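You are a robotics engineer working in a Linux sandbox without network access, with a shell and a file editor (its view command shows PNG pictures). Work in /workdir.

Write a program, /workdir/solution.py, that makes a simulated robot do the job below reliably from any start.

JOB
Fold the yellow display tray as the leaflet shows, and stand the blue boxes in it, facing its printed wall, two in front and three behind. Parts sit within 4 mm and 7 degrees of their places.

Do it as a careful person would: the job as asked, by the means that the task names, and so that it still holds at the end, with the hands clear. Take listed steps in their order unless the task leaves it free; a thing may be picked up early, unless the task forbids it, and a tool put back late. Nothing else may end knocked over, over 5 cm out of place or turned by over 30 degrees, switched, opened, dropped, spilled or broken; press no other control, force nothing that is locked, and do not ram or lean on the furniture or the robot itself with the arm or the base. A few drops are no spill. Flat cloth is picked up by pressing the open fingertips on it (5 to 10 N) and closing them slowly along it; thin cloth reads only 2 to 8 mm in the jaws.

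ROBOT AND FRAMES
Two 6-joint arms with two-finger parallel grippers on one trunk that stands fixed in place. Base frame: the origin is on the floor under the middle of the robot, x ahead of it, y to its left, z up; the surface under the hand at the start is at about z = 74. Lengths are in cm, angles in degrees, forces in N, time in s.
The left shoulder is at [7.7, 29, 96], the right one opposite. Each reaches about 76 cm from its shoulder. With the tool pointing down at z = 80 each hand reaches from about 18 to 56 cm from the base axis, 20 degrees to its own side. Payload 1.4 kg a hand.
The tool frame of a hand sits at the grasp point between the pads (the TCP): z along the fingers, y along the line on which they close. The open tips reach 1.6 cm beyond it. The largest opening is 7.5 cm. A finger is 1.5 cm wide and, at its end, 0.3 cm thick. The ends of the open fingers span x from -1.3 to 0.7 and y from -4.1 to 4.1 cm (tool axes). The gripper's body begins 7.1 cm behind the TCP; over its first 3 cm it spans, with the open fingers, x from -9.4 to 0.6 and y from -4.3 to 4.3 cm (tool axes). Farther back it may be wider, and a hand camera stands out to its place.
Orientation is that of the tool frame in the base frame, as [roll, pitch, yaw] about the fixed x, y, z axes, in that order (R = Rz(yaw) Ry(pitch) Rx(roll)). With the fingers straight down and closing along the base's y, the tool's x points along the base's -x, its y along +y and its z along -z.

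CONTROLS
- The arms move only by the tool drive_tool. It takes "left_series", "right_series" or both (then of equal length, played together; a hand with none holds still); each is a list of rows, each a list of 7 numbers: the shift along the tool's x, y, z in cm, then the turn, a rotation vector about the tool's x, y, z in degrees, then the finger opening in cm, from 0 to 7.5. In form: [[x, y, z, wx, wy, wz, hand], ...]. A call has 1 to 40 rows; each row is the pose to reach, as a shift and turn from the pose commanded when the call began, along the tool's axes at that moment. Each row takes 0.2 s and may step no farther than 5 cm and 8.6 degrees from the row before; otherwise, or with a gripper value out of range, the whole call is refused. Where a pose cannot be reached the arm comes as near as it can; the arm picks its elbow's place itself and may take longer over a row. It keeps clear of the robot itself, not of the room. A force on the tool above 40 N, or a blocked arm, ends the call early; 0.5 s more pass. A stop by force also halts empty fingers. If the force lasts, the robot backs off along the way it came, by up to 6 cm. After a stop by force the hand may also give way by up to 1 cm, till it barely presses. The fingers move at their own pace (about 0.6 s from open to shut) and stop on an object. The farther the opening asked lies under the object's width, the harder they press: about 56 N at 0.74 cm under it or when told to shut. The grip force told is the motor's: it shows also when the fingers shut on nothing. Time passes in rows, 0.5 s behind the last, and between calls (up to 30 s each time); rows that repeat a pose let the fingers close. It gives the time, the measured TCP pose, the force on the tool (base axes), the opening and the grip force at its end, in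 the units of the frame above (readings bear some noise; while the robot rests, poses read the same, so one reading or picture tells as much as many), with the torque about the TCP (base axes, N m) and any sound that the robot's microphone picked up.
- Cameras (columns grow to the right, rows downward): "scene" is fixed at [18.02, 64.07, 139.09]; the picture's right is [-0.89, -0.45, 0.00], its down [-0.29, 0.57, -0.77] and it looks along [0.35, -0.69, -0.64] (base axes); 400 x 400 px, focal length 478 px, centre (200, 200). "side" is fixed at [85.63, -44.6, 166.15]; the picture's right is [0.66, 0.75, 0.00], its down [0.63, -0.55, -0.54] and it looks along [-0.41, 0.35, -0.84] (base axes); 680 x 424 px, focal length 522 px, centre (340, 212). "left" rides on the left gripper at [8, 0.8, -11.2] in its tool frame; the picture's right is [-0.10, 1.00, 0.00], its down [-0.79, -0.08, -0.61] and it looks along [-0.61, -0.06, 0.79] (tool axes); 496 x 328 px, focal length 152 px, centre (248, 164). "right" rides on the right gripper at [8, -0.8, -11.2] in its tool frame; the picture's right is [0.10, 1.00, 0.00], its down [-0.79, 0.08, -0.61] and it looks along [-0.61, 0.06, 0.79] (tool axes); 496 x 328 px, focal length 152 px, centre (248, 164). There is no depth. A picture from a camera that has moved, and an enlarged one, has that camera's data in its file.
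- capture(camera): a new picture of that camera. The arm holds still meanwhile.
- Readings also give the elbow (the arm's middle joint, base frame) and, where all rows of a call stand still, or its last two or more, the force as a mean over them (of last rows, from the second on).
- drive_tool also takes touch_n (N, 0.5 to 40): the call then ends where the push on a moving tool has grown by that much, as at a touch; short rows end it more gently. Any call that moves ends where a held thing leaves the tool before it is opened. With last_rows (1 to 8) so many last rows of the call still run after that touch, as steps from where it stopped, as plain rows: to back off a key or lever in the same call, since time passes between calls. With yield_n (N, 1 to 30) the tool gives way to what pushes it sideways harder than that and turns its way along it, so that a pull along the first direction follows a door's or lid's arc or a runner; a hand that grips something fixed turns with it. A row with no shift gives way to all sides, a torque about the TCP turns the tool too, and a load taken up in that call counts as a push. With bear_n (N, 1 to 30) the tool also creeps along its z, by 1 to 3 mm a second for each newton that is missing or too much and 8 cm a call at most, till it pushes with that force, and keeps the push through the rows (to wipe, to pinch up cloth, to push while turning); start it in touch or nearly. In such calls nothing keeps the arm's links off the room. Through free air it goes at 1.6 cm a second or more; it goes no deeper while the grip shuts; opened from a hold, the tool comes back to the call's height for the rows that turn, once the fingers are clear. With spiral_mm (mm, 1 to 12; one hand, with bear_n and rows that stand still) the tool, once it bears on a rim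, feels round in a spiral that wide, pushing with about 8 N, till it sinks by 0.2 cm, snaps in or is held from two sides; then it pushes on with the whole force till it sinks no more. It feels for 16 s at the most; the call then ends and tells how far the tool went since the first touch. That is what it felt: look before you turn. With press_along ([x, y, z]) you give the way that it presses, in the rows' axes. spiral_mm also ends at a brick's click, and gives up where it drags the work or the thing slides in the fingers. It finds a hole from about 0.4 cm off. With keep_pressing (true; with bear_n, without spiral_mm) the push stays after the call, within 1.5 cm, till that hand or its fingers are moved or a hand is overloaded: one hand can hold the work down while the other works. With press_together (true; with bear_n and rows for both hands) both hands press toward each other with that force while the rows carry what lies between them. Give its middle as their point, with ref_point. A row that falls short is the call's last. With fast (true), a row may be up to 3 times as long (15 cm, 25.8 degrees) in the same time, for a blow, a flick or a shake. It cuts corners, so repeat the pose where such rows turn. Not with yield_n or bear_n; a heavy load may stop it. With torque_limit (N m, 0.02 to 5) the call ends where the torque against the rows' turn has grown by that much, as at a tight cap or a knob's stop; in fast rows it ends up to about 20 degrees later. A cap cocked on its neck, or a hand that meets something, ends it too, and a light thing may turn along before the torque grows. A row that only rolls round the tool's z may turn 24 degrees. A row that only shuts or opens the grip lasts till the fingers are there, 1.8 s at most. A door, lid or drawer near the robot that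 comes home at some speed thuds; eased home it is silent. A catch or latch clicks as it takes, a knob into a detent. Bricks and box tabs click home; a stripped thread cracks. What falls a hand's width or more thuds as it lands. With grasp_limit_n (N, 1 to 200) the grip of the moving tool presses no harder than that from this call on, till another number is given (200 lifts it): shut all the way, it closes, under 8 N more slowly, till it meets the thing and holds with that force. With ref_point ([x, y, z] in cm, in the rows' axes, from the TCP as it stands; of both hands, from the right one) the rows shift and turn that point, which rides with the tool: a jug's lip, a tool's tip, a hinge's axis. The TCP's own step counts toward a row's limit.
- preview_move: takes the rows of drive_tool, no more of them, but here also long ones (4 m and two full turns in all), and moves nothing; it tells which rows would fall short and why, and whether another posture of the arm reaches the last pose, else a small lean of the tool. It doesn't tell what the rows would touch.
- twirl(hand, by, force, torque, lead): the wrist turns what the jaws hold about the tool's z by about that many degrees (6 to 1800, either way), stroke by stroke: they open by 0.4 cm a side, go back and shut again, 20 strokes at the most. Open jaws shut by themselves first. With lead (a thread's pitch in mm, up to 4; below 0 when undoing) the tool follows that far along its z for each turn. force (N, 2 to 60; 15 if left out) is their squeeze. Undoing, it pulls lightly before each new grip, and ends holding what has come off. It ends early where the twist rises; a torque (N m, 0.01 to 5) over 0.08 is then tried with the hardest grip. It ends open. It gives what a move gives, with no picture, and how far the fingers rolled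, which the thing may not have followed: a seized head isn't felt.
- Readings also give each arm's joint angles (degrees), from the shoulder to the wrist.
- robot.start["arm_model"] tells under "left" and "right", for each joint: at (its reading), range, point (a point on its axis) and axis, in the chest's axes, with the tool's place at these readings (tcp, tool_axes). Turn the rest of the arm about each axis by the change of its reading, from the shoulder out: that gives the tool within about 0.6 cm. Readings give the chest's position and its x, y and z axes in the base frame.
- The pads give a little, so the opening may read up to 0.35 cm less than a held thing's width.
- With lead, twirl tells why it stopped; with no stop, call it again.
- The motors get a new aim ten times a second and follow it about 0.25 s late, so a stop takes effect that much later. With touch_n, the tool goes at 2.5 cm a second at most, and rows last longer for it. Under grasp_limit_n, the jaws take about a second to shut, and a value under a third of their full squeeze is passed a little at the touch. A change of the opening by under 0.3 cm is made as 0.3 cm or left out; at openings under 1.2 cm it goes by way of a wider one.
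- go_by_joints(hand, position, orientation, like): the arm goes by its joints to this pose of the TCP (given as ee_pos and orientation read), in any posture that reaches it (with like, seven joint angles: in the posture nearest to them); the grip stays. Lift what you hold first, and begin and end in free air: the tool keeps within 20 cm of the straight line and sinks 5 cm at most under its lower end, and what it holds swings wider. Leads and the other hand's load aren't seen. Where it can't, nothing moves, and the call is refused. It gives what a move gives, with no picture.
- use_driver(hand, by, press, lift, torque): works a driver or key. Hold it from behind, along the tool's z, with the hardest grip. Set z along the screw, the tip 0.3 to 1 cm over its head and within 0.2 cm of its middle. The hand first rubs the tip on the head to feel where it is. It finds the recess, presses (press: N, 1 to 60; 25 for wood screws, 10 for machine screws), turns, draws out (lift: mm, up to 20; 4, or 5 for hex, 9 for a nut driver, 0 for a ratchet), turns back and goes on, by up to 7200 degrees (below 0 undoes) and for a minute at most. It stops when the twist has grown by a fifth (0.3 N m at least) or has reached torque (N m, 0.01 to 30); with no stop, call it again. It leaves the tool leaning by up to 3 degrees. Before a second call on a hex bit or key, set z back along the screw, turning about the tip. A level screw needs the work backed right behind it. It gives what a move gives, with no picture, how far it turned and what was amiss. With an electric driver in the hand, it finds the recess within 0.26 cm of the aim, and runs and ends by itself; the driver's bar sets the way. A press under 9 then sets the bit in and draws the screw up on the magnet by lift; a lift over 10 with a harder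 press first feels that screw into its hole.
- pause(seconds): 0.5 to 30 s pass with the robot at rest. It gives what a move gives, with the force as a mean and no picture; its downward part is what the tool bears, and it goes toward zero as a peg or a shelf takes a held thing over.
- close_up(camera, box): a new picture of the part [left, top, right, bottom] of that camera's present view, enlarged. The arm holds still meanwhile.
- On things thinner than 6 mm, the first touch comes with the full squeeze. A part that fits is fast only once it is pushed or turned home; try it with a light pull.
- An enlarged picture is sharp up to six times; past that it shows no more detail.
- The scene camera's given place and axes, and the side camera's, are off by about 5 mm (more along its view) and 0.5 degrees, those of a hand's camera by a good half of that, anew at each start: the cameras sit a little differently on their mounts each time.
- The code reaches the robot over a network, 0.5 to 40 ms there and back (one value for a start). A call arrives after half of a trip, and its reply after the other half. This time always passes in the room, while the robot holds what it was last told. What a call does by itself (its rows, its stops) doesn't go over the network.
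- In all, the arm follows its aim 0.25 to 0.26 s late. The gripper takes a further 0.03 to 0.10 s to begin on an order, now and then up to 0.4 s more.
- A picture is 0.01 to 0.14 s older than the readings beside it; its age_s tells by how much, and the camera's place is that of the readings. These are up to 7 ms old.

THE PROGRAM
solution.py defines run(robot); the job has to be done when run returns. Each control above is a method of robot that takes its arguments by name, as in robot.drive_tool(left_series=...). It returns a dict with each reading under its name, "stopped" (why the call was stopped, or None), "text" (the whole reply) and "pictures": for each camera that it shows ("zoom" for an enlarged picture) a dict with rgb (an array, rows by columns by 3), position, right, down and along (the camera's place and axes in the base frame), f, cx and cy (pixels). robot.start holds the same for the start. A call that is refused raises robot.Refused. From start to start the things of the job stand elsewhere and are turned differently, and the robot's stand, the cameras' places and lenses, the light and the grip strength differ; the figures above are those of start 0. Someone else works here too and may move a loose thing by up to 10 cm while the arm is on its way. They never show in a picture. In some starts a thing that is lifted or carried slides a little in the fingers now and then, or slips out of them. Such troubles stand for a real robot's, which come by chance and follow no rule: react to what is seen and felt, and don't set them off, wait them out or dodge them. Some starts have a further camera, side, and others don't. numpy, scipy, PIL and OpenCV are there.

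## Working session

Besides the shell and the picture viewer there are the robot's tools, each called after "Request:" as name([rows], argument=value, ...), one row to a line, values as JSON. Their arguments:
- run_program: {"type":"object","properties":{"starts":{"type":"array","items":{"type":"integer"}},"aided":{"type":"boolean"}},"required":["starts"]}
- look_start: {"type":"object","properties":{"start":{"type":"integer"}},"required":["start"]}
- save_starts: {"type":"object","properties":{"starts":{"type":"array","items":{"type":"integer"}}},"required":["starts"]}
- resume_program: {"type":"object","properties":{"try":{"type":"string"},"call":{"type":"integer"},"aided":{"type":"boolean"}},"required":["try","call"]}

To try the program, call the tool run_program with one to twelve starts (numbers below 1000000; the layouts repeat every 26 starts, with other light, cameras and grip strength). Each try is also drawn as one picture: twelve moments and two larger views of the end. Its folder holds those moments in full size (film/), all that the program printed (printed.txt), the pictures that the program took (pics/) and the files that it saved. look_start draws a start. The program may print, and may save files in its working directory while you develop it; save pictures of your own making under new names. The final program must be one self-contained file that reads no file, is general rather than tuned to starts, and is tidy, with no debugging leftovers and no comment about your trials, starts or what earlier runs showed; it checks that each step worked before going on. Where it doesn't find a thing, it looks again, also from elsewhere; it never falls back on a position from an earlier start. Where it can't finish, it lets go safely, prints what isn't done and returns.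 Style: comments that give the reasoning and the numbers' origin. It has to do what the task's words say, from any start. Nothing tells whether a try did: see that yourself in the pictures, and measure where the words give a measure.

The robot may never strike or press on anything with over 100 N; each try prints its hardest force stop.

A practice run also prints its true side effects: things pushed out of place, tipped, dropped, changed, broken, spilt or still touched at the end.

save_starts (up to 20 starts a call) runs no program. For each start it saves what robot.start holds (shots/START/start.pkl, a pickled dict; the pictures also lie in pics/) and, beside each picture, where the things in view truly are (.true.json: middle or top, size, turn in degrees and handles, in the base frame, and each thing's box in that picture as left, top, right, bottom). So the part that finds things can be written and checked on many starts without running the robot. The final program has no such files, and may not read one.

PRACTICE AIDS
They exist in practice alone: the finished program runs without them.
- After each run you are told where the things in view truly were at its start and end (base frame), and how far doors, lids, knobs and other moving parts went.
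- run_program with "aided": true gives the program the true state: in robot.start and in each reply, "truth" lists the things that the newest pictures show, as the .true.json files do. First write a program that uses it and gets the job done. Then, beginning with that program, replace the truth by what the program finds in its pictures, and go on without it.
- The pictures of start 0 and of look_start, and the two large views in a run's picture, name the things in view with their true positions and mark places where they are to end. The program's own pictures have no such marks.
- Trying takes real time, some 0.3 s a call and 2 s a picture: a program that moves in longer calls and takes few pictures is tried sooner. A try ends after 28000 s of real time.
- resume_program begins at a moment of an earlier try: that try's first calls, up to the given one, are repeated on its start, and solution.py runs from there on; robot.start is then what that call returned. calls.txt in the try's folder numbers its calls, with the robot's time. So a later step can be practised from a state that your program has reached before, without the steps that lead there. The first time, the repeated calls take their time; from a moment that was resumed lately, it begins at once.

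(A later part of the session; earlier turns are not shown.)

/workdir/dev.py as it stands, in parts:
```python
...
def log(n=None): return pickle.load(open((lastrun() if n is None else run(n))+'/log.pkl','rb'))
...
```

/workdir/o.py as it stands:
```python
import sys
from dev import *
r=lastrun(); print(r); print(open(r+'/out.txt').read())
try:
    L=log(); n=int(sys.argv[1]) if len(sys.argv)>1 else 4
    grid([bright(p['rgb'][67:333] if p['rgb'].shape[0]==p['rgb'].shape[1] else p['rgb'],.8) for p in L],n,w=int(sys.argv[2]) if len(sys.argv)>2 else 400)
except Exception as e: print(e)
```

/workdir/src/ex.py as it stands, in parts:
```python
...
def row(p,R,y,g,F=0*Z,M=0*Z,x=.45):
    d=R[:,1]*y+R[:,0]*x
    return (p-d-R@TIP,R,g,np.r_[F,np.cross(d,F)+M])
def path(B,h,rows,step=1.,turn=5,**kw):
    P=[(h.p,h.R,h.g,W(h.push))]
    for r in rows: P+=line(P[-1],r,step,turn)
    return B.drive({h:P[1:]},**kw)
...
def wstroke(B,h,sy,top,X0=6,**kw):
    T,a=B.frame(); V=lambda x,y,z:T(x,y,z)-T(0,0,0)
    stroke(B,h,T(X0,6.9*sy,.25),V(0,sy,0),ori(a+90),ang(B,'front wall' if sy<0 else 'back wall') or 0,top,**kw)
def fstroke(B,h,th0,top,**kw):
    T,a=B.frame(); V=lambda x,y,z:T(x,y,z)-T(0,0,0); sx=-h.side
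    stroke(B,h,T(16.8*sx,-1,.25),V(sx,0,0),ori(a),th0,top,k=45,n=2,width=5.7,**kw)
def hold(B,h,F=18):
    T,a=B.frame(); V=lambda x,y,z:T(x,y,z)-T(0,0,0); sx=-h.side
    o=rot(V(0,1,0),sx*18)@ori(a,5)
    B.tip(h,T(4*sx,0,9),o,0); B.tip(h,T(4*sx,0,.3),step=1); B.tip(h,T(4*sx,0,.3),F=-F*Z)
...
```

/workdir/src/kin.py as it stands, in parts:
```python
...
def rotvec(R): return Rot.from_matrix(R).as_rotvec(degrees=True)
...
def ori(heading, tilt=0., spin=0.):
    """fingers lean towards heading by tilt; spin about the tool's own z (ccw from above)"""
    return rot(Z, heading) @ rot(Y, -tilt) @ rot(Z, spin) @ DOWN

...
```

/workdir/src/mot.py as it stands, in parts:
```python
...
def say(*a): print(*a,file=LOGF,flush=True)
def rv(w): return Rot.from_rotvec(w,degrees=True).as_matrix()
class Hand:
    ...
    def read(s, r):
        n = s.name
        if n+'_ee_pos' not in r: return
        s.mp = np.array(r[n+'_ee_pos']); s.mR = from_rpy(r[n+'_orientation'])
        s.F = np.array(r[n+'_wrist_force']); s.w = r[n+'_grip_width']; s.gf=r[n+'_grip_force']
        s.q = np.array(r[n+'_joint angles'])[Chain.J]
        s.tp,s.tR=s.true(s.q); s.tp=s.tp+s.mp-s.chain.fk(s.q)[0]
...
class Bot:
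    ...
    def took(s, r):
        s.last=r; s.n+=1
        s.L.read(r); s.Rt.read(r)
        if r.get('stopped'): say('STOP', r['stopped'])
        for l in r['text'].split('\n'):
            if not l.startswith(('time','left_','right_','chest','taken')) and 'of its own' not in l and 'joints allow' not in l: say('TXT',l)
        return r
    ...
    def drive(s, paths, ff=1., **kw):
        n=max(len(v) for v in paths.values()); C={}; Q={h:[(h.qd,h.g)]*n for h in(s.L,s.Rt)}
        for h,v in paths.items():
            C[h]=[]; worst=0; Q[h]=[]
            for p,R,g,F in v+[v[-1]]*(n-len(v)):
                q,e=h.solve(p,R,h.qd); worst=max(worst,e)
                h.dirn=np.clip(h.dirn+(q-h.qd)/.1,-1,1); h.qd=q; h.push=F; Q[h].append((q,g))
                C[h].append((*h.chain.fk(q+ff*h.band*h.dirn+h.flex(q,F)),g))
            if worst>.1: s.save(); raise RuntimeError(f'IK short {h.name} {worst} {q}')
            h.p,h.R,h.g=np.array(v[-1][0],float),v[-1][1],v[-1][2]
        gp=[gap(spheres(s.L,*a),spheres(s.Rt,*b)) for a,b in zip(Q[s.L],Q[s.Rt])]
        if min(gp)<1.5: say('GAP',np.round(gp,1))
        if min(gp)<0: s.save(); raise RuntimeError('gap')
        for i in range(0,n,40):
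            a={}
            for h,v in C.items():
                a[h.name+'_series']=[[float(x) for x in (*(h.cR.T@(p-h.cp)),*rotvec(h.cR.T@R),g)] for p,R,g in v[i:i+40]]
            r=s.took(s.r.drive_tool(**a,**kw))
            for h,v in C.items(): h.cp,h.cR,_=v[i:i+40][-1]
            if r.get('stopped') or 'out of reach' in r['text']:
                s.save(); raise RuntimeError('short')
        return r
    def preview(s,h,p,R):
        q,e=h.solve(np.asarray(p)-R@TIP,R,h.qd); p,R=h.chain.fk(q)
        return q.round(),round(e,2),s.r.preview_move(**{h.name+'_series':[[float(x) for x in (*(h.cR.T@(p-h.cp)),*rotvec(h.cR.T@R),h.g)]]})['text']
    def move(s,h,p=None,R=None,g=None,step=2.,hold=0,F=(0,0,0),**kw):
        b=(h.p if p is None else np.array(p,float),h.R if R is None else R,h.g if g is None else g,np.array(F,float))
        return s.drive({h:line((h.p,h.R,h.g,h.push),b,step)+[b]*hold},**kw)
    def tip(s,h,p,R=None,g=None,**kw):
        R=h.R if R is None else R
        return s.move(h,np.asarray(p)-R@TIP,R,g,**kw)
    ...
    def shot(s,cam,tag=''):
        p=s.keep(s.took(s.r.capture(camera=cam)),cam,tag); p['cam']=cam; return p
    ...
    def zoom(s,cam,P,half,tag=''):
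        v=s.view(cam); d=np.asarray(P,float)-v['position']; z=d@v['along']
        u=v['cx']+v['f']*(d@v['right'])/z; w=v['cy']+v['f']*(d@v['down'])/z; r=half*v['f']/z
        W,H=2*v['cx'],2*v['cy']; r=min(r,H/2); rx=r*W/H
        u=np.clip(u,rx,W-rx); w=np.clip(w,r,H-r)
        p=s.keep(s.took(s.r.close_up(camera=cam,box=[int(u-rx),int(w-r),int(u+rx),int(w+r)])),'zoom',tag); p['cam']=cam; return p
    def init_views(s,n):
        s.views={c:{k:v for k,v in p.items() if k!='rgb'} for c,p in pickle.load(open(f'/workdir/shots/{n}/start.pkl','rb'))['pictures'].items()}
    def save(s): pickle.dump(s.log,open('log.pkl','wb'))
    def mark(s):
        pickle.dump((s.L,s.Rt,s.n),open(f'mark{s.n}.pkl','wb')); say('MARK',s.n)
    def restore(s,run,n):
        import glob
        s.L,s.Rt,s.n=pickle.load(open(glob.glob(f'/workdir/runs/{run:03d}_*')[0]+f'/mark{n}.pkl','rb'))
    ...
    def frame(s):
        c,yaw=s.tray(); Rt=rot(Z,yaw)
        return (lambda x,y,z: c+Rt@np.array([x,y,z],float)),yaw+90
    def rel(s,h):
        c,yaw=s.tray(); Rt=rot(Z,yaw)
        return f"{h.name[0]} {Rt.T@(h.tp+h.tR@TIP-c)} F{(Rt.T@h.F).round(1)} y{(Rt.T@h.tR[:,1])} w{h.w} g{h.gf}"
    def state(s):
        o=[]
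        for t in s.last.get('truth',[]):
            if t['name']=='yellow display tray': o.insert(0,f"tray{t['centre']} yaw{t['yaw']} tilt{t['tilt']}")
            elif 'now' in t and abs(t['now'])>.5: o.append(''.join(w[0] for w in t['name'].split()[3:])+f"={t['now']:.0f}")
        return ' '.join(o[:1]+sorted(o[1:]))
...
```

View /workdir/start0/pics/000_side.png

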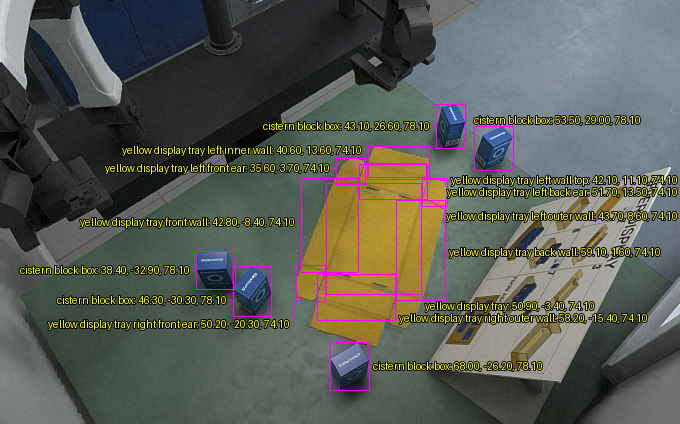

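```bash
cd /workdir; python3 - <<'E'
s=open('src/ex.py').read()
s=s[:s.index('def hold(')]
s+='''def hold(B,h,F=18,X0=8):
    T,a=B.frame(); V=lambda x,y,z:T(x,y,z)-T(0,0,0); sx=-h.side
    o=rot(V(0,1,0),sx*15)@ori(a,5)
    B.tip(h,T(X0*sx,0,9),o,0); B.tip(h,T(X0*sx,0,.3),step=1); B.tip(h,T(X0*sx,0,.3),F=-F*Z)
def ear(B,h,sy,top=145,r=4.8,z=1.8,th=80):
    T,a=B.frame(); V=lambda x,y,z:T(x,y,z)-T(0,0,0); sx=-h.side
    t=np.radians(th); w=V(0,sy*np.cos(t),np.sin(t)); nin=V(0,-sy*np.sin(t),np.cos(t)); H=T(11*sx,6.9*sy,.125)+z*w
    def at(ph,g,m=0,up=0,y=0):
        t=np.radians(ph); e=np.cos(t)*V(sx,0,0)+np.sin(t)*nin; n=np.cos(t)*nin-np.sin(t)*V(sx,0,0)
        R=np.stack([sy*e,np.cross(-w,sy*e),-w],1)
        return row(H+r*e+up*w+y*n,R,0,g,m/r*n,x=0)
    path(B,h,[at(5,4,up=6,y=-.8)],2)
    path(B,h,[at(5,4,y=-.8)]); path(B,h,[at(5,1.2,y=-.4)]*2); B.zoom(h.name,H,6)
    for A in ((15,30),(45,60),(75,90),(105,120),(130,top)):
        path(B,h,[at(ph,1.2,12*np.radians(.4*ph+9),y=.5) for ph in A]); say('ear',A[-1],B.rel(h),B.state())
        if A[-1] in(top,): B.shot(h.name)
    path(B,h,[at(ph,1.2,8*np.radians(max(0,ph-75))) for ph in np.linspace(top,75,7)]+[at(75,3),at(75,3),at(75,3,up=6)]); B.shot(h.name); say('free',B.state())
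'''
open('src/ex.py','w').write(s)
E
cat > solution.py <<'E'
import sys; sys.path.insert(0,'/workdir/src')
from ex import *
def run(robot):
    B=Bot(robot); B.init_views(11); B.restore(27,96); L,R=B.L,B.Rt
    B.move(L,L.p+1*Z); hold(B,L); ear(B,R,-1); B.mark(); ear(B,R,1,th=85); B.mark()
    B.save()
E
```

```text
(no output)
```

Request:
resume_program(try="027_start11", call=96, aided=true)

```text
start 11: the program crashed; ended at 307 s after 27 calls; force stops 0; side effects: offer tray is still touched; offer tray right back ear is still touched; picture: runs/028_start11/film.png
truly, at the start (base frame, cm): yellow display tray middle [47.2, -6.9, 74.1], turned -91.0 degrees; cistern block box middle [40.4, 20.1, 78.1], turned -107.0 degrees; cistern block box middle [49.7, 25.2, 78.1], turned -81.0 degrees; cistern block box middle [28.3, -24.8, 78.1], turned -69.0 degrees; cistern block box middle [41.0, -40.0, 78.1], turned -106.0 degrees; cistern block box middle [57.0, -37.3, 78.1], turned -111.0 degrees; yellow display tray left front ear middle [38.1, 7.4, 74.1], turned to 0.0 degrees (shut 90.0, open 0.0); yellow display tray left outer wall middle [47.6, 7.1, 74.1], turned to 0.0 degrees (shut 90.0, open 0.0); yellow display tray left wall top middle [47.6, 10.1, 74.1], turned to 0.0 degrees (shut 90.0, open 0.0); yellow display tray front wall middle [37.7, -6.7, 74.1], turned to 0.0 degrees (shut 90.0, open 0.0); yellow display tray left inner wall middle [47.7, 13.0, 74.1], turned to 0.0 degrees (shut 90.0, open 0.0); yellow display tray left back ear middle [57.0, 6.9, 74.1], turned to 0.0 degrees (shut 90.0, open 0.0); yellow display tray back wall middle [56.8, -7.1, 74.1], turned to 0.0 degrees (shut 90.0, open 0.0); yellow display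 tray right front ear middle [37.5, -20.8, 74.1], turned to 0.0 degrees (shut 90.0, open 0.0); yellow display tray right outer wall middle [46.9, -20.9, 74.1], turned to 0.0 degrees (shut 90.0, open 0.0); yellow display tray right wall top middle [46.8, -23.9, 74.1], turned to 0.0 degrees (shut 90.0, open 0.0)
truly, at the end (base frame, cm): yellow display tray middle [42.0, -7.6, 74.1], turned -97.0 degrees; cistern block box middle [36.2, 22.7, 78.1], turned -155.0 degrees; cistern block box middle [49.7, 25.2, 78.1], turned -81.0 degrees; cistern block box middle [25.3, -25.0, 78.1], turned -78.0 degrees; cistern block box middle [41.0, -40.0, 78.1], turned -106.0 degrees; cistern block box middle [57.0, -37.3, 78.1], turned -111.0 degrees; yellow display tray right back ear middle [46.9, -16.9, 77.3], turned to 139.3 degrees (shut 90.0, open 0.0); yellow display tray left outer wall middle [43.6, 6.3, 74.2], turned to 0.1 degrees (shut 90.0, open 0.0); yellow display tray back wall middle [49.9, -8.6, 76.6], turned to 67.2 degrees (shut 90.0, open 0.0); yellow display tray left wall top middle [44.0, 9.2, 74.2], turned to -0.0 degrees (shut 90.0, open 0.0); yellow display tray right outer wall middle [40.3, -21.5, 74.2], turned to 0.0 degrees (shut 90.0, open 0.0); yellow display tray left front ear middle [36.0, 7.3, 76.5], turned to -0.1 degrees (shut 90.0, open 0.0); yellow display tray left back ear middle [51.5, 5.4, 76.5], turned to 0.2 degrees (shut 90.0, open 0.0); yellow display tray right front ear middle [35.8, -18.5, 77.5], turned to 81.0 degrees (shut 90.0, open 0.0); yellow display tray front wall middle [34.3, -6.7, 76.7], turned to 71.0 degrees (shut 90.0, open 0.0); yellow display tray right wall top middle [40.0, -24.5, 74.2], turned to 0.8 degrees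 (shut 90.0, open 0.0)
truly, parts that move: yellow display tray left front ear turns from 90 (shut) to 0 (open) degrees: 0 at the start, -0.1 to 0 on the way, -0.1 at the end; yellow display tray left outer wall turns from 90 (shut) to 0 (open) degrees: 0 at the start, 0 to 0.1 on the way, 0.1 at the end; yellow display tray left wall top turns from 90 (shut) to 0 (open) degrees: 0 at the start, 0 to 0 on the way, -0 at the end; yellow display tray front wall turns from 90 (shut) to 0 (open) degrees: 0 at the start, 0 to 79.2 on the way, 71 at the end; yellow display tray left inner wall turns from 90 (shut) to 0 (open) degrees: 0 at the start, 0 to 0.1 on the way, 0.1 at the end; yellow display tray left back ear turns from 90 (shut) to 0 (open) degrees: 0 at the start, 0 to 0.2 on the way, 0.2 at the end; yellow display tray back wall turns from 90 (shut) to 0 (open) degrees: 0 at the start, 0 to 74.2 on the way, 67.2 at the end; yellow display tray right front ear turns from 90 (shut) to 0 (open) degrees: 0 at the start, -1.1 to 158.5 on the way, 81 at the end
Traceback (most recent call last):
  File "solution.py", line 5, in run
    B.move(L,L.p+1*Z); hold(B,L); ear(B,R,-1); B.mark(); ear(B,R,1,th=85); B.mark()
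                                                         ~~~^^^^^^^^^^^^^
  File "/workdir/src/ex.py", line 74, in ear
    path(B,h,[at(ph,1.2,8*np.radians(max(0,ph-75))) for ph in np.linspace(top,75,7)]+[at(75,3),at(75,3),at(75,3,up=6)]); B.shot(h.name); say('free',B.state())
    ~~~~^^^^^^^^^^^^^^^^^^^^^^^^^^^^^^^^^^^^^^^^^^^^^^^^^^^^^^^^^^^^^^^^^^^^^^^^^^^^^^^^^^^^^^^^^^^^^^^^^^^^^^^^^^^^^^^
  File "/workdir/src/ex.py", line 35, in path
    return B.drive({h:P[1:]},**kw)
           ~~~~~~~^^^^^^^^^^^^^^^^
  File "/workdir/src/mot.py", line 82, in drive
    s.save(); raise RuntimeError('short')
              ^^^^^^^^^^^^^^^^^^^^^^^^^^^
RuntimeError: short
```

```bash
cd /workdir; python3 o.py 3 496
```

```text
/workdir/runs/028_start11
ear 30 r [14.96 -4.44  2.34] F[ 0.6 -4.9  0.3] y[-0.5   0.86  0.15] w1.18 g0.5 tray[41.9, -7.7, 74.1] yaw-97.0 tilt0 fw=79 rfe=29 rwt=1
ear 60 r [12.81 -2.65  2.64] F[ 2.1 -3.5 -0.5] y[-0.86  0.49  0.09] w1.18 g0.5 tray[41.9, -7.7, 74.1] yaw-97.0 tilt0 fw=79 rfe=62 rwt=1
ear 90 r [ 9.98 -2.43  2.76] F[ 3. -4.  1.] y[-1.   -0.    0.02] w1.18 g0.4 tray[41.9, -7.7, 74.1] yaw-97.0 tilt0 fw=77 rfe=96 rwt=1
ear 120 r [ 7.52 -3.68  2.6 ] F[ 2.3 -0.8  0.6] y[-0.87 -0.5  -0.05] w1.18 g0.2 tray[41.9, -7.7, 74.1] yaw-97.0 tilt0 bw=71 fw=74 rfe=128 rwt=1
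ear 145 r [ 6.18 -5.81  2.01] F[-2.9  5.5 -2.2] y[-0.57 -0.81 -0.1 ] w1.18 g0.4 tray[41.9, -7.7, 74.1] yaw-97.0 tilt0 bw=71 fw=72 rfe=158 rwt=1
free tray[41.9, -7.7, 74.1] yaw-97.0 tilt0 bw=71 fw=71 rfe=81 rwt=1
MARK 112
ear 30 r [14.94  4.45  1.85] F[ 2.4 -0.7 -1.9] y[-0.5  -0.86  0.07] w1.18 g1.2 tray[41.9, -7.7, 74.1] yaw-97.0 tilt0 fw=71 rbe=30 rfe=81 rwt=1
ear 60 r [12.88  2.78  2.13] F[ 1.7  0.1 -1. ] y[-0.87 -0.49  0.05] w1.18 g0.3 tray[41.9, -7.7, 74.1] yaw-97.0 tilt0 fw=71 rbe=61 rfe=81 rwt=1
ear 90 r [10.18  2.73  2.37] F[0.9 2.4 0.2] y[-1.    0.    0.01] w1.18 g0.6 tray[41.9, -7.7, 74.1] yaw-97.0 tilt0 fw=71 rbe=95 rfe=81 rwt=1
ear 120 r [7.52 3.87 2.4 ] F[ 1.7 -2.9  1.1] y[-0.86  0.5  -0.01] w1.18 g0.3 tray[41.9, -7.7, 74.1] yaw-97.0 tilt0 bw=70 fw=71 rbe=128 rfe=81 rwt=1
ear 145 r [6.27 5.75 2.29] F[ 1.4 -3.6  0.7] y[-0.57  0.82 -0.03] w1.22 g2.7 tray[41.9, -7.7, 74.1] yaw-97.0 tilt0 bw=65 fw=71 rbe=151 rfe=81
STOP stopped in row 3 (right hand): the held thing left the tool; the commanded pose is now the measured one
TXT stopped in row 3 (right hand): the held thing left the tool; the commanded pose is now the measured one
```

```bash
cd /workdir
python3 - <<'E'
s=open('src/mot.py').read()
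a=s.index("        for i in range(0,n,40):"); b=s.index("    def preview")
s=s[:a]+'''        i=0
        while i<n:
            a={}
            for h,v in C.items():
                a[h.name+'_series']=[[float(x) for x in (*(h.cR.T@(p-h.cp)),*rotvec(h.cR.T@R),g)] for p,R,g in v[i:i+40]]
            r=s.took(s.r.drive_tool(**a,**kw))
            for h,v in C.items(): h.cp,h.cR,_=v[i:i+40][-1]
            if 'left the tool' in (r.get('stopped') or ''):
                i+=int(r['stopped'].split('row ')[1].split()[0])-1
                for h,v in C.items():
                    h.cp,h.cR=h.mp,h.mR; p,R,g=v[i]; w=rotvec(R@h.mR.T)
                    v[i:i]=[(h.mp+(p-h.mp)*k/3,rv(w*k/3)@h.mR,g) for k in(1,2)]
                n+=2; continue
            if r.get('stopped') or 'out of reach' in r['text']:
                s.save(); raise RuntimeError('short')
            i+=40
        return r
'''+s[b:]
open('src/mot.py','w').write(s)
s=open('src/ex.py').read()
s=s.replace("for A in ((15,30),(45,60),(75,90),(105,120),(130,top)):","for A in ((15,30,45,60,75,90,105,120,top),):").replace("path(B,h,[at(5,1.2,y=-.4)]*2); B.zoom(h.name,H,6)","path(B,h,[at(5,1.2,y=-.4)]*2)").replace("        if A[-1] in(top,): B.shot(h.name)\n","").replace("top=145","top=132")
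open('src/ex.py','w').write(s)
E
cat > solution.py <<'E'
import sys; sys.path.insert(0,'/workdir/src')
from ex import *
def run(robot):
    B=Bot(robot); B.init_views(11); B.restore(28,112); L,R=B.L,B.Rt
    ear(B,R,1,th=88); B.mark()
    T,a=B.frame()
    B.tip(R,T(20,0,12),ori(a,5,-90),0); B.shot('right'); B.zoom('scene',T(12,0,2),10); say(B.state())
    B.save()
E
```

```text
(no output)
```

Request:
resume_program(try="028_start11", call=112, aided=true)

```text
start 11: the program ran to its end; ended at 313 s after 9 calls; force stops 0; side effects: offer tray is still touched; picture: runs/029_start11/film.png
truly, at the start (base frame, cm): yellow display tray middle [47.2, -6.9, 74.1], turned -91.0 degrees; cistern block box middle [40.4, 20.1, 78.1], turned -107.0 degrees; cistern block box middle [49.7, 25.2, 78.1], turned -81.0 degrees; cistern block box middle [28.3, -24.8, 78.1], turned -69.0 degrees; cistern block box middle [41.0, -40.0, 78.1], turned -106.0 degrees; cistern block box middle [57.0, -37.3, 78.1], turned -111.0 degrees; yellow display tray left front ear middle [38.1, 7.4, 74.1], turned to 0.0 degrees (shut 90.0, open 0.0); yellow display tray left outer wall middle [47.6, 7.1, 74.1], turned to 0.0 degrees (shut 90.0, open 0.0); yellow display tray left wall top middle [47.6, 10.1, 74.1], turned to 0.0 degrees (shut 90.0, open 0.0); yellow display tray front wall middle [37.7, -6.7, 74.1], turned to 0.0 degrees (shut 90.0, open 0.0); yellow display tray left inner wall middle [47.7, 13.0, 74.1], turned to 0.0 degrees (shut 90.0, open 0.0); yellow display tray left back ear middle [57.0, 6.9, 74.1], turned to 0.0 degrees (shut 90.0, open 0.0); yellow display tray back wall middle [56.8, -7.1, 74.1], turned to 0.0 degrees (shut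 90.0, open 0.0); yellow display tray right front ear middle [37.5, -20.8, 74.1], turned to 0.0 degrees (shut 90.0, open 0.0); yellow display tray right outer wall middle [46.9, -20.9, 74.1], turned to 0.0 degrees (shut 90.0, open 0.0); yellow display tray right wall top middle [46.8, -23.9, 74.1], turned to 0.0 degrees (shut 90.0, open 0.0)
truly, at the end (base frame, cm): yellow display tray middle [41.9, -7.7, 74.1], turned -97.0 degrees; cistern block box middle [36.2, 22.7, 78.1], turned -155.0 degrees; cistern block box middle [49.7, 25.2, 78.1], turned -81.0 degrees; cistern block box middle [25.3, -25.0, 78.1], turned -78.0 degrees; cistern block box middle [41.0, -40.0, 78.1], turned -106.0 degrees; cistern block box middle [57.0, -37.3, 78.1], turned -111.0 degrees; yellow display tray left outer wall middle [43.6, 6.2, 74.2], turned to 0.1 degrees (shut 90.0, open 0.0); yellow display tray left wall top middle [44.0, 9.2, 74.2], turned to -0.0 degrees (shut 90.0, open 0.0); yellow display tray left front ear middle [36.0, 7.3, 76.5], turned to -0.1 degrees (shut 90.0, open 0.0); yellow display tray left back ear middle [51.4, 5.3, 76.5], turned to 0.2 degrees (shut 90.0, open 0.0); yellow display tray front wall middle [34.2, -6.7, 76.7], turned to 71.0 degrees (shut 90.0, open 0.0); yellow display tray left inner wall middle [44.4, 12.1, 74.2], turned to 0.1 degrees (shut 90.0, open 0.0); yellow display tray back wall middle [49.7, -8.6, 76.6], turned to 68.6 degrees (shut 90.0, open 0.0); yellow display tray right inner wall middle [39.5, -27.4, 74.2], turned to 0.0 degrees (shut 90.0, open 0.0); yellow display tray right wall top middle [39.8, -24.5, 74.2], turned to 0.8 degrees (shut 90.0, open 0.0); yellow display tray right front ear middle [35.7, -18.4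, 77.5], turned to 81.0 degrees (shut 90.0, open 0.0)
truly, parts that move: yellow display tray left front ear turns from 90 (shut) to 0 (open) degrees: 0 at the start, -0.1 to 0 on the way, -0.1 at the end; yellow display tray left outer wall turns from 90 (shut) to 0 (open) degrees: 0 at the start, 0 to 0.1 on the way, 0.1 at the end; yellow display tray left wall top turns from 90 (shut) to 0 (open) degrees: 0 at the start, 0 to 0 on the way, -0 at the end; yellow display tray front wall turns from 90 (shut) to 0 (open) degrees: 0 at the start, 0 to 79.2 on the way, 71 at the end; yellow display tray left inner wall turns from 90 (shut) to 0 (open) degrees: 0 at the start, 0 to 0.1 on the way, 0.1 at the end; yellow display tray left back ear turns from 90 (shut) to 0 (open) degrees: 0 at the start, 0 to 0.2 on the way, 0.2 at the end; yellow display tray back wall turns from 90 (shut) to 0 (open) degrees: 0 at the start, 0 to 73 on the way, 68.6 at the end; yellow display tray right front ear turns from 90 (shut) to 0 (open) degrees: 0 at the start, -1.1 to 158.5 on the way, 81 at the end
```

```bash
cd /workdir; python3 o.py 3 496
```

```text
/workdir/runs/029_start11
ear 132 r [6.67 4.77 2.29] F[0.9 0.3 0.1] y[-0.74  0.67  0.02] w1.26 g1.0 tray[41.9, -7.7, 74.1] yaw-97.0 tilt0 bw=68 fw=71 rbe=141 rfe=81
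free tray[41.9, -7.7, 74.1] yaw-97.0 tilt0 fw=71 rbe=73 rfe=81 rwt=1
MARK 118
tray[41.9, -7.7, 74.1] yaw-97.0 tilt0 bw=69 fw=71 rfe=81 rwt=1
```

View /workdir/pics/m.png

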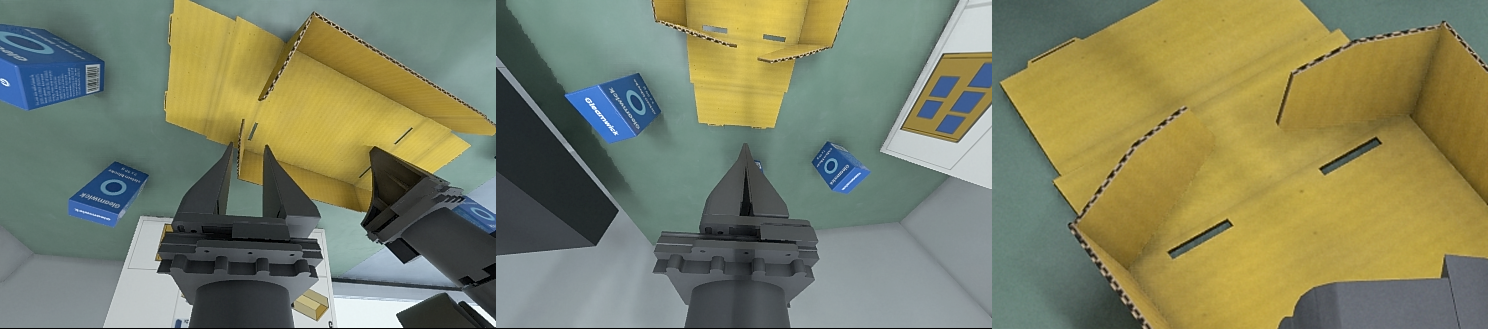

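```bash
cd /workdir; cat runs/023_start11/solution.py; cat runs/023_start11/out.txt | cut -c1-170; grep -o "cistern block box middle[^;]*" runs/020_start11/printed.txt | tail -5; python3 - <<'E'
from dev import *
L=log(21)
for p in L[:3]:
    print([(t['centre'],t['yaw']) for t in p['truth'] if 'box' in t['name'].split()[-1:]])
E
```

```text
import sys; sys.path.insert(0,'/workdir/src')
from ex import *
def run(robot):
    B=Bot(robot); B.init_views(11); B.restore(20,38); L,R=B.L,B.Rt
    B.move(L,L.p+[-2,10,4])
    wall(B,R,-1); B.mark()
    stroke(B,R,-1,ang(B,'front wall'),52,wait=20); B.mark()
    wall(B,R,1); B.mark()
    B.save()
shut r [ 5.69 -9.26  0.12] F[ 0.9 -6.5 20. ] y[ 0.   -1.   -0.04] w5.59 g8.3 tray[39.1, -3.3, 74.2] yaw-97.0 tilt0
rolled r [ 5.53 -7.54  0.64] F[ 2.6 -3.  15. ] y[ 0.02 -0.92  0.4 ] w1.66 g0.0 tray[39.1, -3.3, 74.2] yaw-97.0 tilt0 fw=9
free tray[38.0, -3.2, 74.1] yaw-98.0 tilt0 fw=9
shut r [ 5.81 -9.18  0.11] F[ 0.4 -6.1 19.2] y[-0.   -1.   -0.04] w5.37 g19.8 tray[37.9, -3.1, 74.2] yaw-98.0 tilt0 fw=9
rolled r [ 5.55 -7.79  2.63] F[ 1.8 -4.5 19.4] y[ 0.   -0.62  0.79] w4.11 g12.9 tray[38.0, -3.1, 74.1] yaw-98.0 tilt0 fw=72
free tray[38.1, -3.1, 74.1] yaw-98.0 tilt0 fw=36
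shut r [ 5.79 -7.67  0.12] F[ 0.6 -4.6 17.4] y[ 0.   -1.   -0.08] w2.44 g3.3 tray[37.9, -3.0, 74.2] yaw-98.0 tilt0 fw=61
rolled r [ 5.93 -6.96  1.15] F[-7.1  0.1 27.6] y[ 0.06 -0.78  0.63] w0.93 g23.7 tray[41.8, -6.7, 75.0] yaw-107.0 tilt4 fw=117 rbe=2 rfe=-2 row=2 rwt=2
free tray[39.1, -4.0, 74.1] yaw-99.0 tilt0 fw=67 rfe=-1 rwt=1
shut r [ 5.4  -6.64  0.22] F[-0.4 -5.1 18.4] y[ 0.01 -1.   -0.08] w0.3 g50.8 tray[39.0, -4.0, 74.2] yaw-99.0 tilt0 fw=88 rbe=1 rfe=-1 rwt=1
rolled r [ 5.44 -6.57  1.25] F[-3.7 -2.8 26.6] y[ 0.1  -0.7   0.71] w0.59 g22.4 tray[41.5, -7.1, 75.5] yaw-111.0 tilt7 fw=128 rbe=7 rfe=-9 row=7 rwt=1
free tray[39.7, -5.2, 74.1] yaw-101.0 tilt0 fw=73 rbe=1 rfe=-1 row=1 rwt=1
MARK 64
shut r [ 5.5  -6.75  0.24] F[ 1.1 -5.  18. ] y[-0.01 -1.   -0.07] w0.22 g45.0 tray[39.6, -5.2, 74.2] yaw-100.0 tilt0 fw=86 rbe=1 rfe=-1 row=1 rwt=1
rolled r [ 5.9  -7.02  0.92] F[-8.4  3.2 26.9] y[ 0.05 -0.77  0.64] w0.96 g23.4 tray[43.9, -9.7, 74.7] yaw-111.0 tilt3 fw=117 rbe=3 rfe=-3 row=3 rwt=1
free tray[40.2, -6.8, 74.1] yaw-103.0 tilt0 fw=76 rbe=1 rfe=-1 row=1 rwt=1
MARK 73
shut r [5.34 8.93 0.06] F[ 0.3  3.  17.4] y[ 0.   -1.    0.05] w6.33 g9.4 tray[40.2, -6.9, 74.2] yaw-103.0 tilt0 fw=76 rbe=1 rfe=-1 row=1 rwt=1
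rolled r [5.46 7.83 1.  ] F[-1.2  2.9 18.3] y[-0.   -0.92 -0.4 ] w3.66 g0.0 tray[40.2, -6.8, 74.2] yaw-103.0 tilt0 bw=10 fw=76 rbe=1 rfe=-1 rwt=1
free tray[43.0, -8.0, 74.1] yaw-99.0 tilt0 bw=10 fw=76 rbe=1 rfe=-1 rwt=1
shut r [5.18 9.43 0.1 ] F[-0.3  5.6 16.7] y[-0.   -1.    0.04] w5.11 g12.4 tray[42.8, -8.0, 74.2] yaw-99.0 tilt0 bw=12 fw=76 rbe=1 rfe=-1 rwt=1
rolled r [5.59 8.1  2.36] F[ 1.8  0.5 22.1] y[ 0.   -0.61 -0.79] w4.11 g13.4 tray[42.8, -8.0, 74.1] yaw-99.0 tilt0 bw=70 fw=76 rbe=1 rfe=-1 rwt=1
free tray[42.7, -8.0, 74.1] yaw-99.0 tilt0 bw=37 fw=76 rbe=1 rfe=-1 rwt=1
shut r [5.45 7.44 0.07] F[-3.3  8.  18.2] y[-0.01 -1.    0.08] w3.03 g2.5 tray[42.8, -7.9, 74.1] yaw-99.0 tilt0 bw=62 fw=76 rbe=1 rfe=-1 rwt=1
rolled r [5.94 6.74 0.42] F[-2.7  0.4 23.3] y[ 0.01 -0.66 -0.75] w0.89 g17.8 tray[41.8, -7.8, 74.1] yaw-96.0 tilt0 bw=128 fw=75 rfe=-1 rwt=1
free tray[41.9, -7.7, 74.1] yaw-97.0 tilt0 bw=71 fw=75 rfe=-1 rwt=1
MARK 91
[([36.4, 22.3, 78.1], -147.0), ([49.7, 25.2, 78.1], -81.0), ([28.1, -24.9, 78.1], -70.0), ([41.0, -40.0, 78.1], -106.0), ([57.0, -37.3, 78.1], -111.0)]
[([36.4, 22.3, 78.1], -147.0), ([49.7, 25.2, 78.1], -81.0), ([28.1, -24.9, 78.1], -70.0), ([41.0, -40.0, 78.1], -106.0), ([57.0, -37.3, 78.1], -111.0)]
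[([36.3, 22.5, 78.1], -153.0), ([49.7, 25.2, 78.1], -81.0), ([28.0, -24.9, 78.1], -70.0), ([41.0, -40.0, 78.1], -106.0), ([57.0, -37.3, 78.1], -111.0)]
```

```bash
cd /workdir; cat >> src/ex.py <<'E'
def carry(B,h,p,yaw,q,yaw2,tilt=20):
    def pose(p,yaw,z): return np.array([*p,74+z]),rot(Z,yaw+90)@rot(Y,-tilt)@DOWN
    B.tip(h,*pose(p,yaw,13),6.5); B.tip(h,*pose(p,yaw,4.5)); B.move(h,g=0,hold=4,grasp_limit_n=10); say('box',h.w,h.gf)
    B.tip(h,*pose(p,yaw,15)); B.tip(h,*pose(q,yaw2,15)); B.tip(h,*pose(q,yaw2,4.5)); B.move(h,g=6.5,hold=2); B.tip(h,*pose(q,yaw2,14))
def park(B,h): B.tip(h,[30,26*h.side,92],ori(0,0))
E
cat > solution.py <<'E'
import sys; sys.path.insert(0,'/workdir/src')
from ex import *
def run(robot):
    B=Bot(robot); B.init_views(11); B.restore(20,38); L,R=B.L,B.Rt
    B.move(L,L.p+[-2,10,4]); park(B,R)
    carry(B,L,(36.4,22.3),-147,(58,17),-90,25); park(B,L)
    carry(B,R,(41,-40),-106,(60,-27),-90,25)
    carry(B,R,(28.1,-24.9),-70,(60,-17),-90,25)
    B.shot('scene'); B.mark()
    fstroke(B,R,0,55,N=12); park(B,R); fstroke(B,L,0,55,N=12); park(B,L); B.mark()
    for sy in(-1,1):
        wstroke(B,R,sy,26,N=14); wstroke(B,R,sy,42 if sy<0 else 52,N=22); wstroke(B,R,sy,42 if sy<0 else 52,N=40); B.mark()
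    B.save()
E
```

```text
(no output)
```

Request:
resume_program(try="020_start11", call=38, aided=true)

```text
start 11: the program crashed; ended at 103 s after 21 calls; force stops 0; side effects: none; picture: runs/030_start11/film.png
truly, at the start (base frame, cm): yellow display tray middle [47.2, -6.9, 74.1], turned -91.0 degrees; cistern block box middle [40.4, 20.1, 78.1], turned -107.0 degrees; cistern block box middle [49.7, 25.2, 78.1], turned -81.0 degrees; cistern block box middle [28.3, -24.8, 78.1], turned -69.0 degrees; cistern block box middle [41.0, -40.0, 78.1], turned -106.0 degrees; cistern block box middle [57.0, -37.3, 78.1], turned -111.0 degrees; yellow display tray left front ear middle [38.1, 7.4, 74.1], turned to 0.0 degrees (shut 90.0, open 0.0); yellow display tray left outer wall middle [47.6, 7.1, 74.1], turned to 0.0 degrees (shut 90.0, open 0.0); yellow display tray left wall top middle [47.6, 10.1, 74.1], turned to 0.0 degrees (shut 90.0, open 0.0); yellow display tray front wall middle [37.7, -6.7, 74.1], turned to 0.0 degrees (shut 90.0, open 0.0); yellow display tray left inner wall middle [47.7, 13.0, 74.1], turned to 0.0 degrees (shut 90.0, open 0.0); yellow display tray left back ear middle [57.0, 6.9, 74.1], turned to 0.0 degrees (shut 90.0, open 0.0); yellow display tray back wall middle [56.8, -7.1, 74.1], turned to 0.0 degrees (shut 90.0, open 0.0); yellow display tray right front ear middle [37.5, -20.8, 74.1], turned to 0.0 degrees (shut 90.0, open 0.0); yellow display tray right outer wall middle [46.9, -20.9, 74.1], turned to 0.0 degrees (shut 90.0, open 0.0); yellow display tray right wall top middle [46.8, -23.9, 74.1], turned to 0.0 degrees (shut 90.0, open 0.0)
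truly, at the end (base frame, cm): yellow display tray middle [39.2, -3.4, 74.2], turned -97.0 degrees; cistern block box middle [57.7, 17.0, 78.1], turned -90.0 degrees; cistern block box middle [49.7, 25.2, 78.1], turned -81.0 degrees; cistern block box middle [28.1, -24.9, 78.1], turned -70.0 degrees; cistern block box middle [59.6, -26.8, 78.1], turned -90.0 degrees; cistern block box middle [57.0, -37.3, 78.1], turned -111.0 degrees; yellow display tray right front ear middle [28.2, -16.2, 74.2], turned to 0.0 degrees (shut 90.0, open 0.0); yellow display tray right inner wall middle [36.8, -23.2, 74.2], turned to -0.0 degrees (shut 90.0, open 0.0); yellow display tray right wall top middle [37.2, -20.3, 74.2], turned to -0.0 degrees (shut 90.0, open 0.0); yellow display tray right outer wall middle [37.5, -17.3, 74.2], turned to 0.0 degrees (shut 90.0, open 0.0); yellow display tray right back ear middle [46.9, -18.5, 74.2], turned to 0.0 degrees (shut 90.0, open 0.0); yellow display tray front wall middle [29.7, -2.3, 74.1], turned to -0.0 degrees (shut 90.0, open 0.0); yellow display tray left front ear middle [31.5, 11.7, 74.2], turned to 0.0 degrees (shut 90.0, open 0.0); yellow display tray left inner wall middle [41.6, 16.4, 74.2], turned to 0.0 degrees (shut 90.0, open 0.0); yellow display tray left wall top middle [41.2, 13.5, 74.2], turned to 0.0 degrees (shut 90.0, open 0.0); yellow display tray left outer wall middle [40.9, 10.5, 74.2], turned to 0.0 degrees (shut 90.0, open 0.0)
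truly, parts that move: yellow display tray left front ear turns from 90 (shut) to 0 (open) degrees: 0 at the start, 0 to 0 on the way, 0 at the end; yellow display tray left outer wall turns from 90 (shut) to 0 (open) degrees: 0 at the start, 0 to 0 on the way, 0 at the end; yellow display tray left wall top turns from 90 (shut) to 0 (open) degrees: 0 at the start, 0 to 0 on the way, 0 at the end; yellow display tray front wall turns from 90 (shut) to 0 (open) degrees: 0 at the start, 0 to 0 on the way, -0 at the end; yellow display tray left inner wall turns from 90 (shut) to 0 (open) degrees: 0 at the start, 0 to 0 on the way, 0 at the end; yellow display tray left back ear turns from 90 (shut) to 0 (open) degrees: 0 at the start, 0 to 0 on the way, 0 at the end; yellow display tray back wall turns from 90 (shut) to 0 (open) degrees: 0 at the start, 0 to 0 on the way, 0 at the end; yellow display tray right front ear turns from 90 (shut) to 0 (open) degrees: 0 at the start, 0 to 0 on the way, 0 at the end
Traceback (most recent call last):
  File "solution.py", line 8, in run
    carry(B,R,(28.1,-24.9),-70,(60,-17),-90,25)
    ~~~~~^^^^^^^^^^^^^^^^^^^^^^^^^^^^^^^^^^^^^^
  File "/workdir/src/ex.py", line 76, in carry
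    B.tip(h,*pose(p,yaw,13),6.5); B.tip(h,*pose(p,yaw,4.5)); B.move(h,g=0,hold=4,grasp_limit_n=10); say('box',h.w,h.gf)
                                  ~~~~~^^^^^^^^^^^^^^^^^^^^
  File "/workdir/src/mot.py", line 100, in tip
    return s.move(h,np.asarray(p)-R@TIP,R,g,**kw)
           ~~~~~~^^^^^^^^^^^^^^^^^^^^^^^^^^^^^^^^
  File "/workdir/src/mot.py", line 97, in move
    return s.drive({h:line((h.p,h.R,h.g,h.push),b,step)+[b]*hold},**kw)
           ~~~~~~~^^^^^^^^^^^^^^^^^^^^^^^^^^^^^^^^^^^^^^^^^^^^^^^^^^^^^
  File "/workdir/src/mot.py", line 89, in drive
    s.save(); raise RuntimeError('short')
              ^^^^^^^^^^^^^^^^^^^^^^^^^^^
RuntimeError: short
```

```bash
cd /workdir; python3 o.py 4 400 | cut -c1-170
```

```text
/workdir/runs/030_start11
box 5.4 10.0
box 5.4 7.2
TXT right hand out of reach, approached as far as the arm can: row 5 (row 5: the arm would meet the robot's body; short by 0.3 cm and 0.0 degrees)

max() iterable argument is empty
```

```bash
cd /workdir; sed -i 's/carry(B,R,(28.1,-24.9),-70,(60,-17),-90,25)/carry(B,R,(28.1,-24.9),-70,(53,-29),-90,3)/' solution.py
```

```text
(no output)
```

Request:
resume_program(try="020_start11", call=38, aided=true)

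```text
start 11: the program crashed; ended at 107 s after 23 calls; force stops 0; side effects: cistern is still touched; picture: runs/031_start11/film.png
truly, at the start (base frame, cm): yellow display tray middle [47.2, -6.9, 74.1], turned -91.0 degrees; cistern block box middle [40.4, 20.1, 78.1], turned -107.0 degrees; cistern block box middle [49.7, 25.2, 78.1], turned -81.0 degrees; cistern block box middle [28.3, -24.8, 78.1], turned -69.0 degrees; cistern block box middle [41.0, -40.0, 78.1], turned -106.0 degrees; cistern block box middle [57.0, -37.3, 78.1], turned -111.0 degrees; yellow display tray left front ear middle [38.1, 7.4, 74.1], turned to 0.0 degrees (shut 90.0, open 0.0); yellow display tray left outer wall middle [47.6, 7.1, 74.1], turned to 0.0 degrees (shut 90.0, open 0.0); yellow display tray left wall top middle [47.6, 10.1, 74.1], turned to 0.0 degrees (shut 90.0, open 0.0); yellow display tray front wall middle [37.7, -6.7, 74.1], turned to 0.0 degrees (shut 90.0, open 0.0); yellow display tray left inner wall middle [47.7, 13.0, 74.1], turned to 0.0 degrees (shut 90.0, open 0.0); yellow display tray left back ear middle [57.0, 6.9, 74.1], turned to 0.0 degrees (shut 90.0, open 0.0); yellow display tray back wall middle [56.8, -7.1, 74.1], turned to 0.0 degrees (shut 90.0, open 0.0); yellow display tray right front ear middle [37.5, -20.8, 74.1], turned to 0.0 degrees (shut 90.0, open 0.0); yellow display tray right outer wall middle [46.9, -20.9, 74.1], turned to 0.0 degrees (shut 90.0, open 0.0); yellow display tray right wall top middle [46.8, -23.9, 74.1], turned to 0.0 degrees (shut 90.0, open 0.0)
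truly, at the end (base frame, cm): yellow display tray middle [39.2, -3.4, 74.2], turned -97.0 degrees; cistern block box middle [57.7, 17.0, 78.1], turned -90.0 degrees; cistern block box middle [49.7, 25.2, 78.1], turned -81.0 degrees; cistern block box middle [28.0, -24.7, 88.8], turned -69.0 degrees; cistern block box middle [59.7, -26.9, 78.1], turned -90.0 degrees; cistern block box middle [57.0, -37.3, 78.1], turned -111.0 degrees; yellow display tray right front ear middle [28.2, -16.2, 74.2], turned to 0.0 degrees (shut 90.0, open 0.0); yellow display tray right inner wall middle [36.8, -23.1, 74.2], turned to -0.0 degrees (shut 90.0, open 0.0); yellow display tray right wall top middle [37.2, -20.2, 74.2], turned to -0.0 degrees (shut 90.0, open 0.0); yellow display tray right outer wall middle [37.5, -17.3, 74.2], turned to 0.0 degrees (shut 90.0, open 0.0); yellow display tray left front ear middle [31.5, 11.7, 74.2], turned to 0.0 degrees (shut 90.0, open 0.0); yellow display tray left inner wall middle [41.6, 16.4, 74.2], turned to 0.0 degrees (shut 90.0, open 0.0); yellow display tray left wall top middle [41.2, 13.5, 74.2], turned to 0.0 degrees (shut 90.0, open 0.0); yellow display tray right back ear middle [46.9, -18.5, 74.2], turned to 0.0 degrees (shut 90.0, open 0.0); yellow display tray left outer wall middle [40.9, 10.5, 74.2], turned to 0.0 degrees (shut 90.0, open 0.0); yellow display tray front wall middle [29.7, -2.2, 74.1], turned to -0.0 degrees (shut 90.0, open 0.0)
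truly, parts that move: yellow display tray left front ear turns from 90 (shut) to 0 (open) degrees: 0 at the start, 0 to 0 on the way, 0 at the end; yellow display tray left outer wall turns from 90 (shut) to 0 (open) degrees: 0 at the start, 0 to 0 on the way, 0 at the end; yellow display tray left wall top turns from 90 (shut) to 0 (open) degrees: 0 at the start, 0 to 0 on the way, 0 at the end; yellow display tray front wall turns from 90 (shut) to 0 (open) degrees: 0 at the start, 0 to 0 on the way, -0 at the end; yellow display tray left inner wall turns from 90 (shut) to 0 (open) degrees: 0 at the start, 0 to 0 on the way, 0 at the end; yellow display tray left back ear turns from 90 (shut) to 0 (open) degrees: 0 at the start, 0 to 0 on the way, 0 at the end; yellow display tray back wall turns from 90 (shut) to 0 (open) degrees: 0 at the start, 0 to 0 on the way, 0 at the end; yellow display tray right front ear turns from 90 (shut) to 0 (open) degrees: 0 at the start, 0 to 0 on the way, 0 at the end
Traceback (most recent call last):
  File "solution.py", line 8, in run
    carry(B,R,(28.1,-24.9),-70,(53,-29),-90,3)
    ~~~~~^^^^^^^^^^^^^^^^^^^^^^^^^^^^^^^^^^^^^
  File "/workdir/src/ex.py", line 77, in carry
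    B.tip(h,*pose(p,yaw,15)); B.tip(h,*pose(q,yaw2,15)); B.tip(h,*pose(q,yaw2,4.5)); B.move(h,g=6.5,hold=2); B.tip(h,*pose(q,yaw2,14))
                              ~~~~~^^^^^^^^^^^^^^^^^^^^
  File "/workdir/src/mot.py", line 100, in tip
    return s.move(h,np.asarray(p)-R@TIP,R,g,**kw)
           ~~~~~~^^^^^^^^^^^^^^^^^^^^^^^^^^^^^^^^
  File "/workdir/src/mot.py", line 97, in move
    return s.drive({h:line((h.p,h.R,h.g,h.push),b,step)+[b]*hold},**kw)
           ~~~~~~~^^^^^^^^^^^^^^^^^^^^^^^^^^^^^^^^^^^^^^^^^^^^^^^^^^^^^
  File "/workdir/src/mot.py", line 70, in drive
    if worst>.1: s.save(); raise RuntimeError(f'IK short {h.name} {worst} {q}')
                           ^^^^^^^^^^^^^^^^^^^^^^^^^^^^^^^^^^^^^^^^^^^^^^^^^^^^
RuntimeError: IK short right 1.1599536272980608 [ 0.75 62.36 27.78 89.22 89.17  4.68]
```

```bash
cd /workdir; python3 o.py 4 400 | cut -c1-170
```

```text
/workdir/runs/031_start11
box 5.4 9.9
box 5.4 10.1
box 5.4 10.4

max() iterable argument is empty
```

```bash
cd /workdir; sed -i 's/(53,-29),-90,3)/(52,-29),-90,3,9)/' solution.py; sed -i 's/def carry(B,h,p,yaw,q,yaw2,tilt=20)/def carry(B,h,p,yaw,q,yaw2,tilt=20,z=15)/; s/pose(p,yaw,15)/pose(p,yaw,z)/; s/pose(q,yaw2,15)/pose(q,yaw2,z)/; s/pose(q,yaw2,14)/pose(q,yaw2,z)/' src/ex.py
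```

```text
(no output)
```

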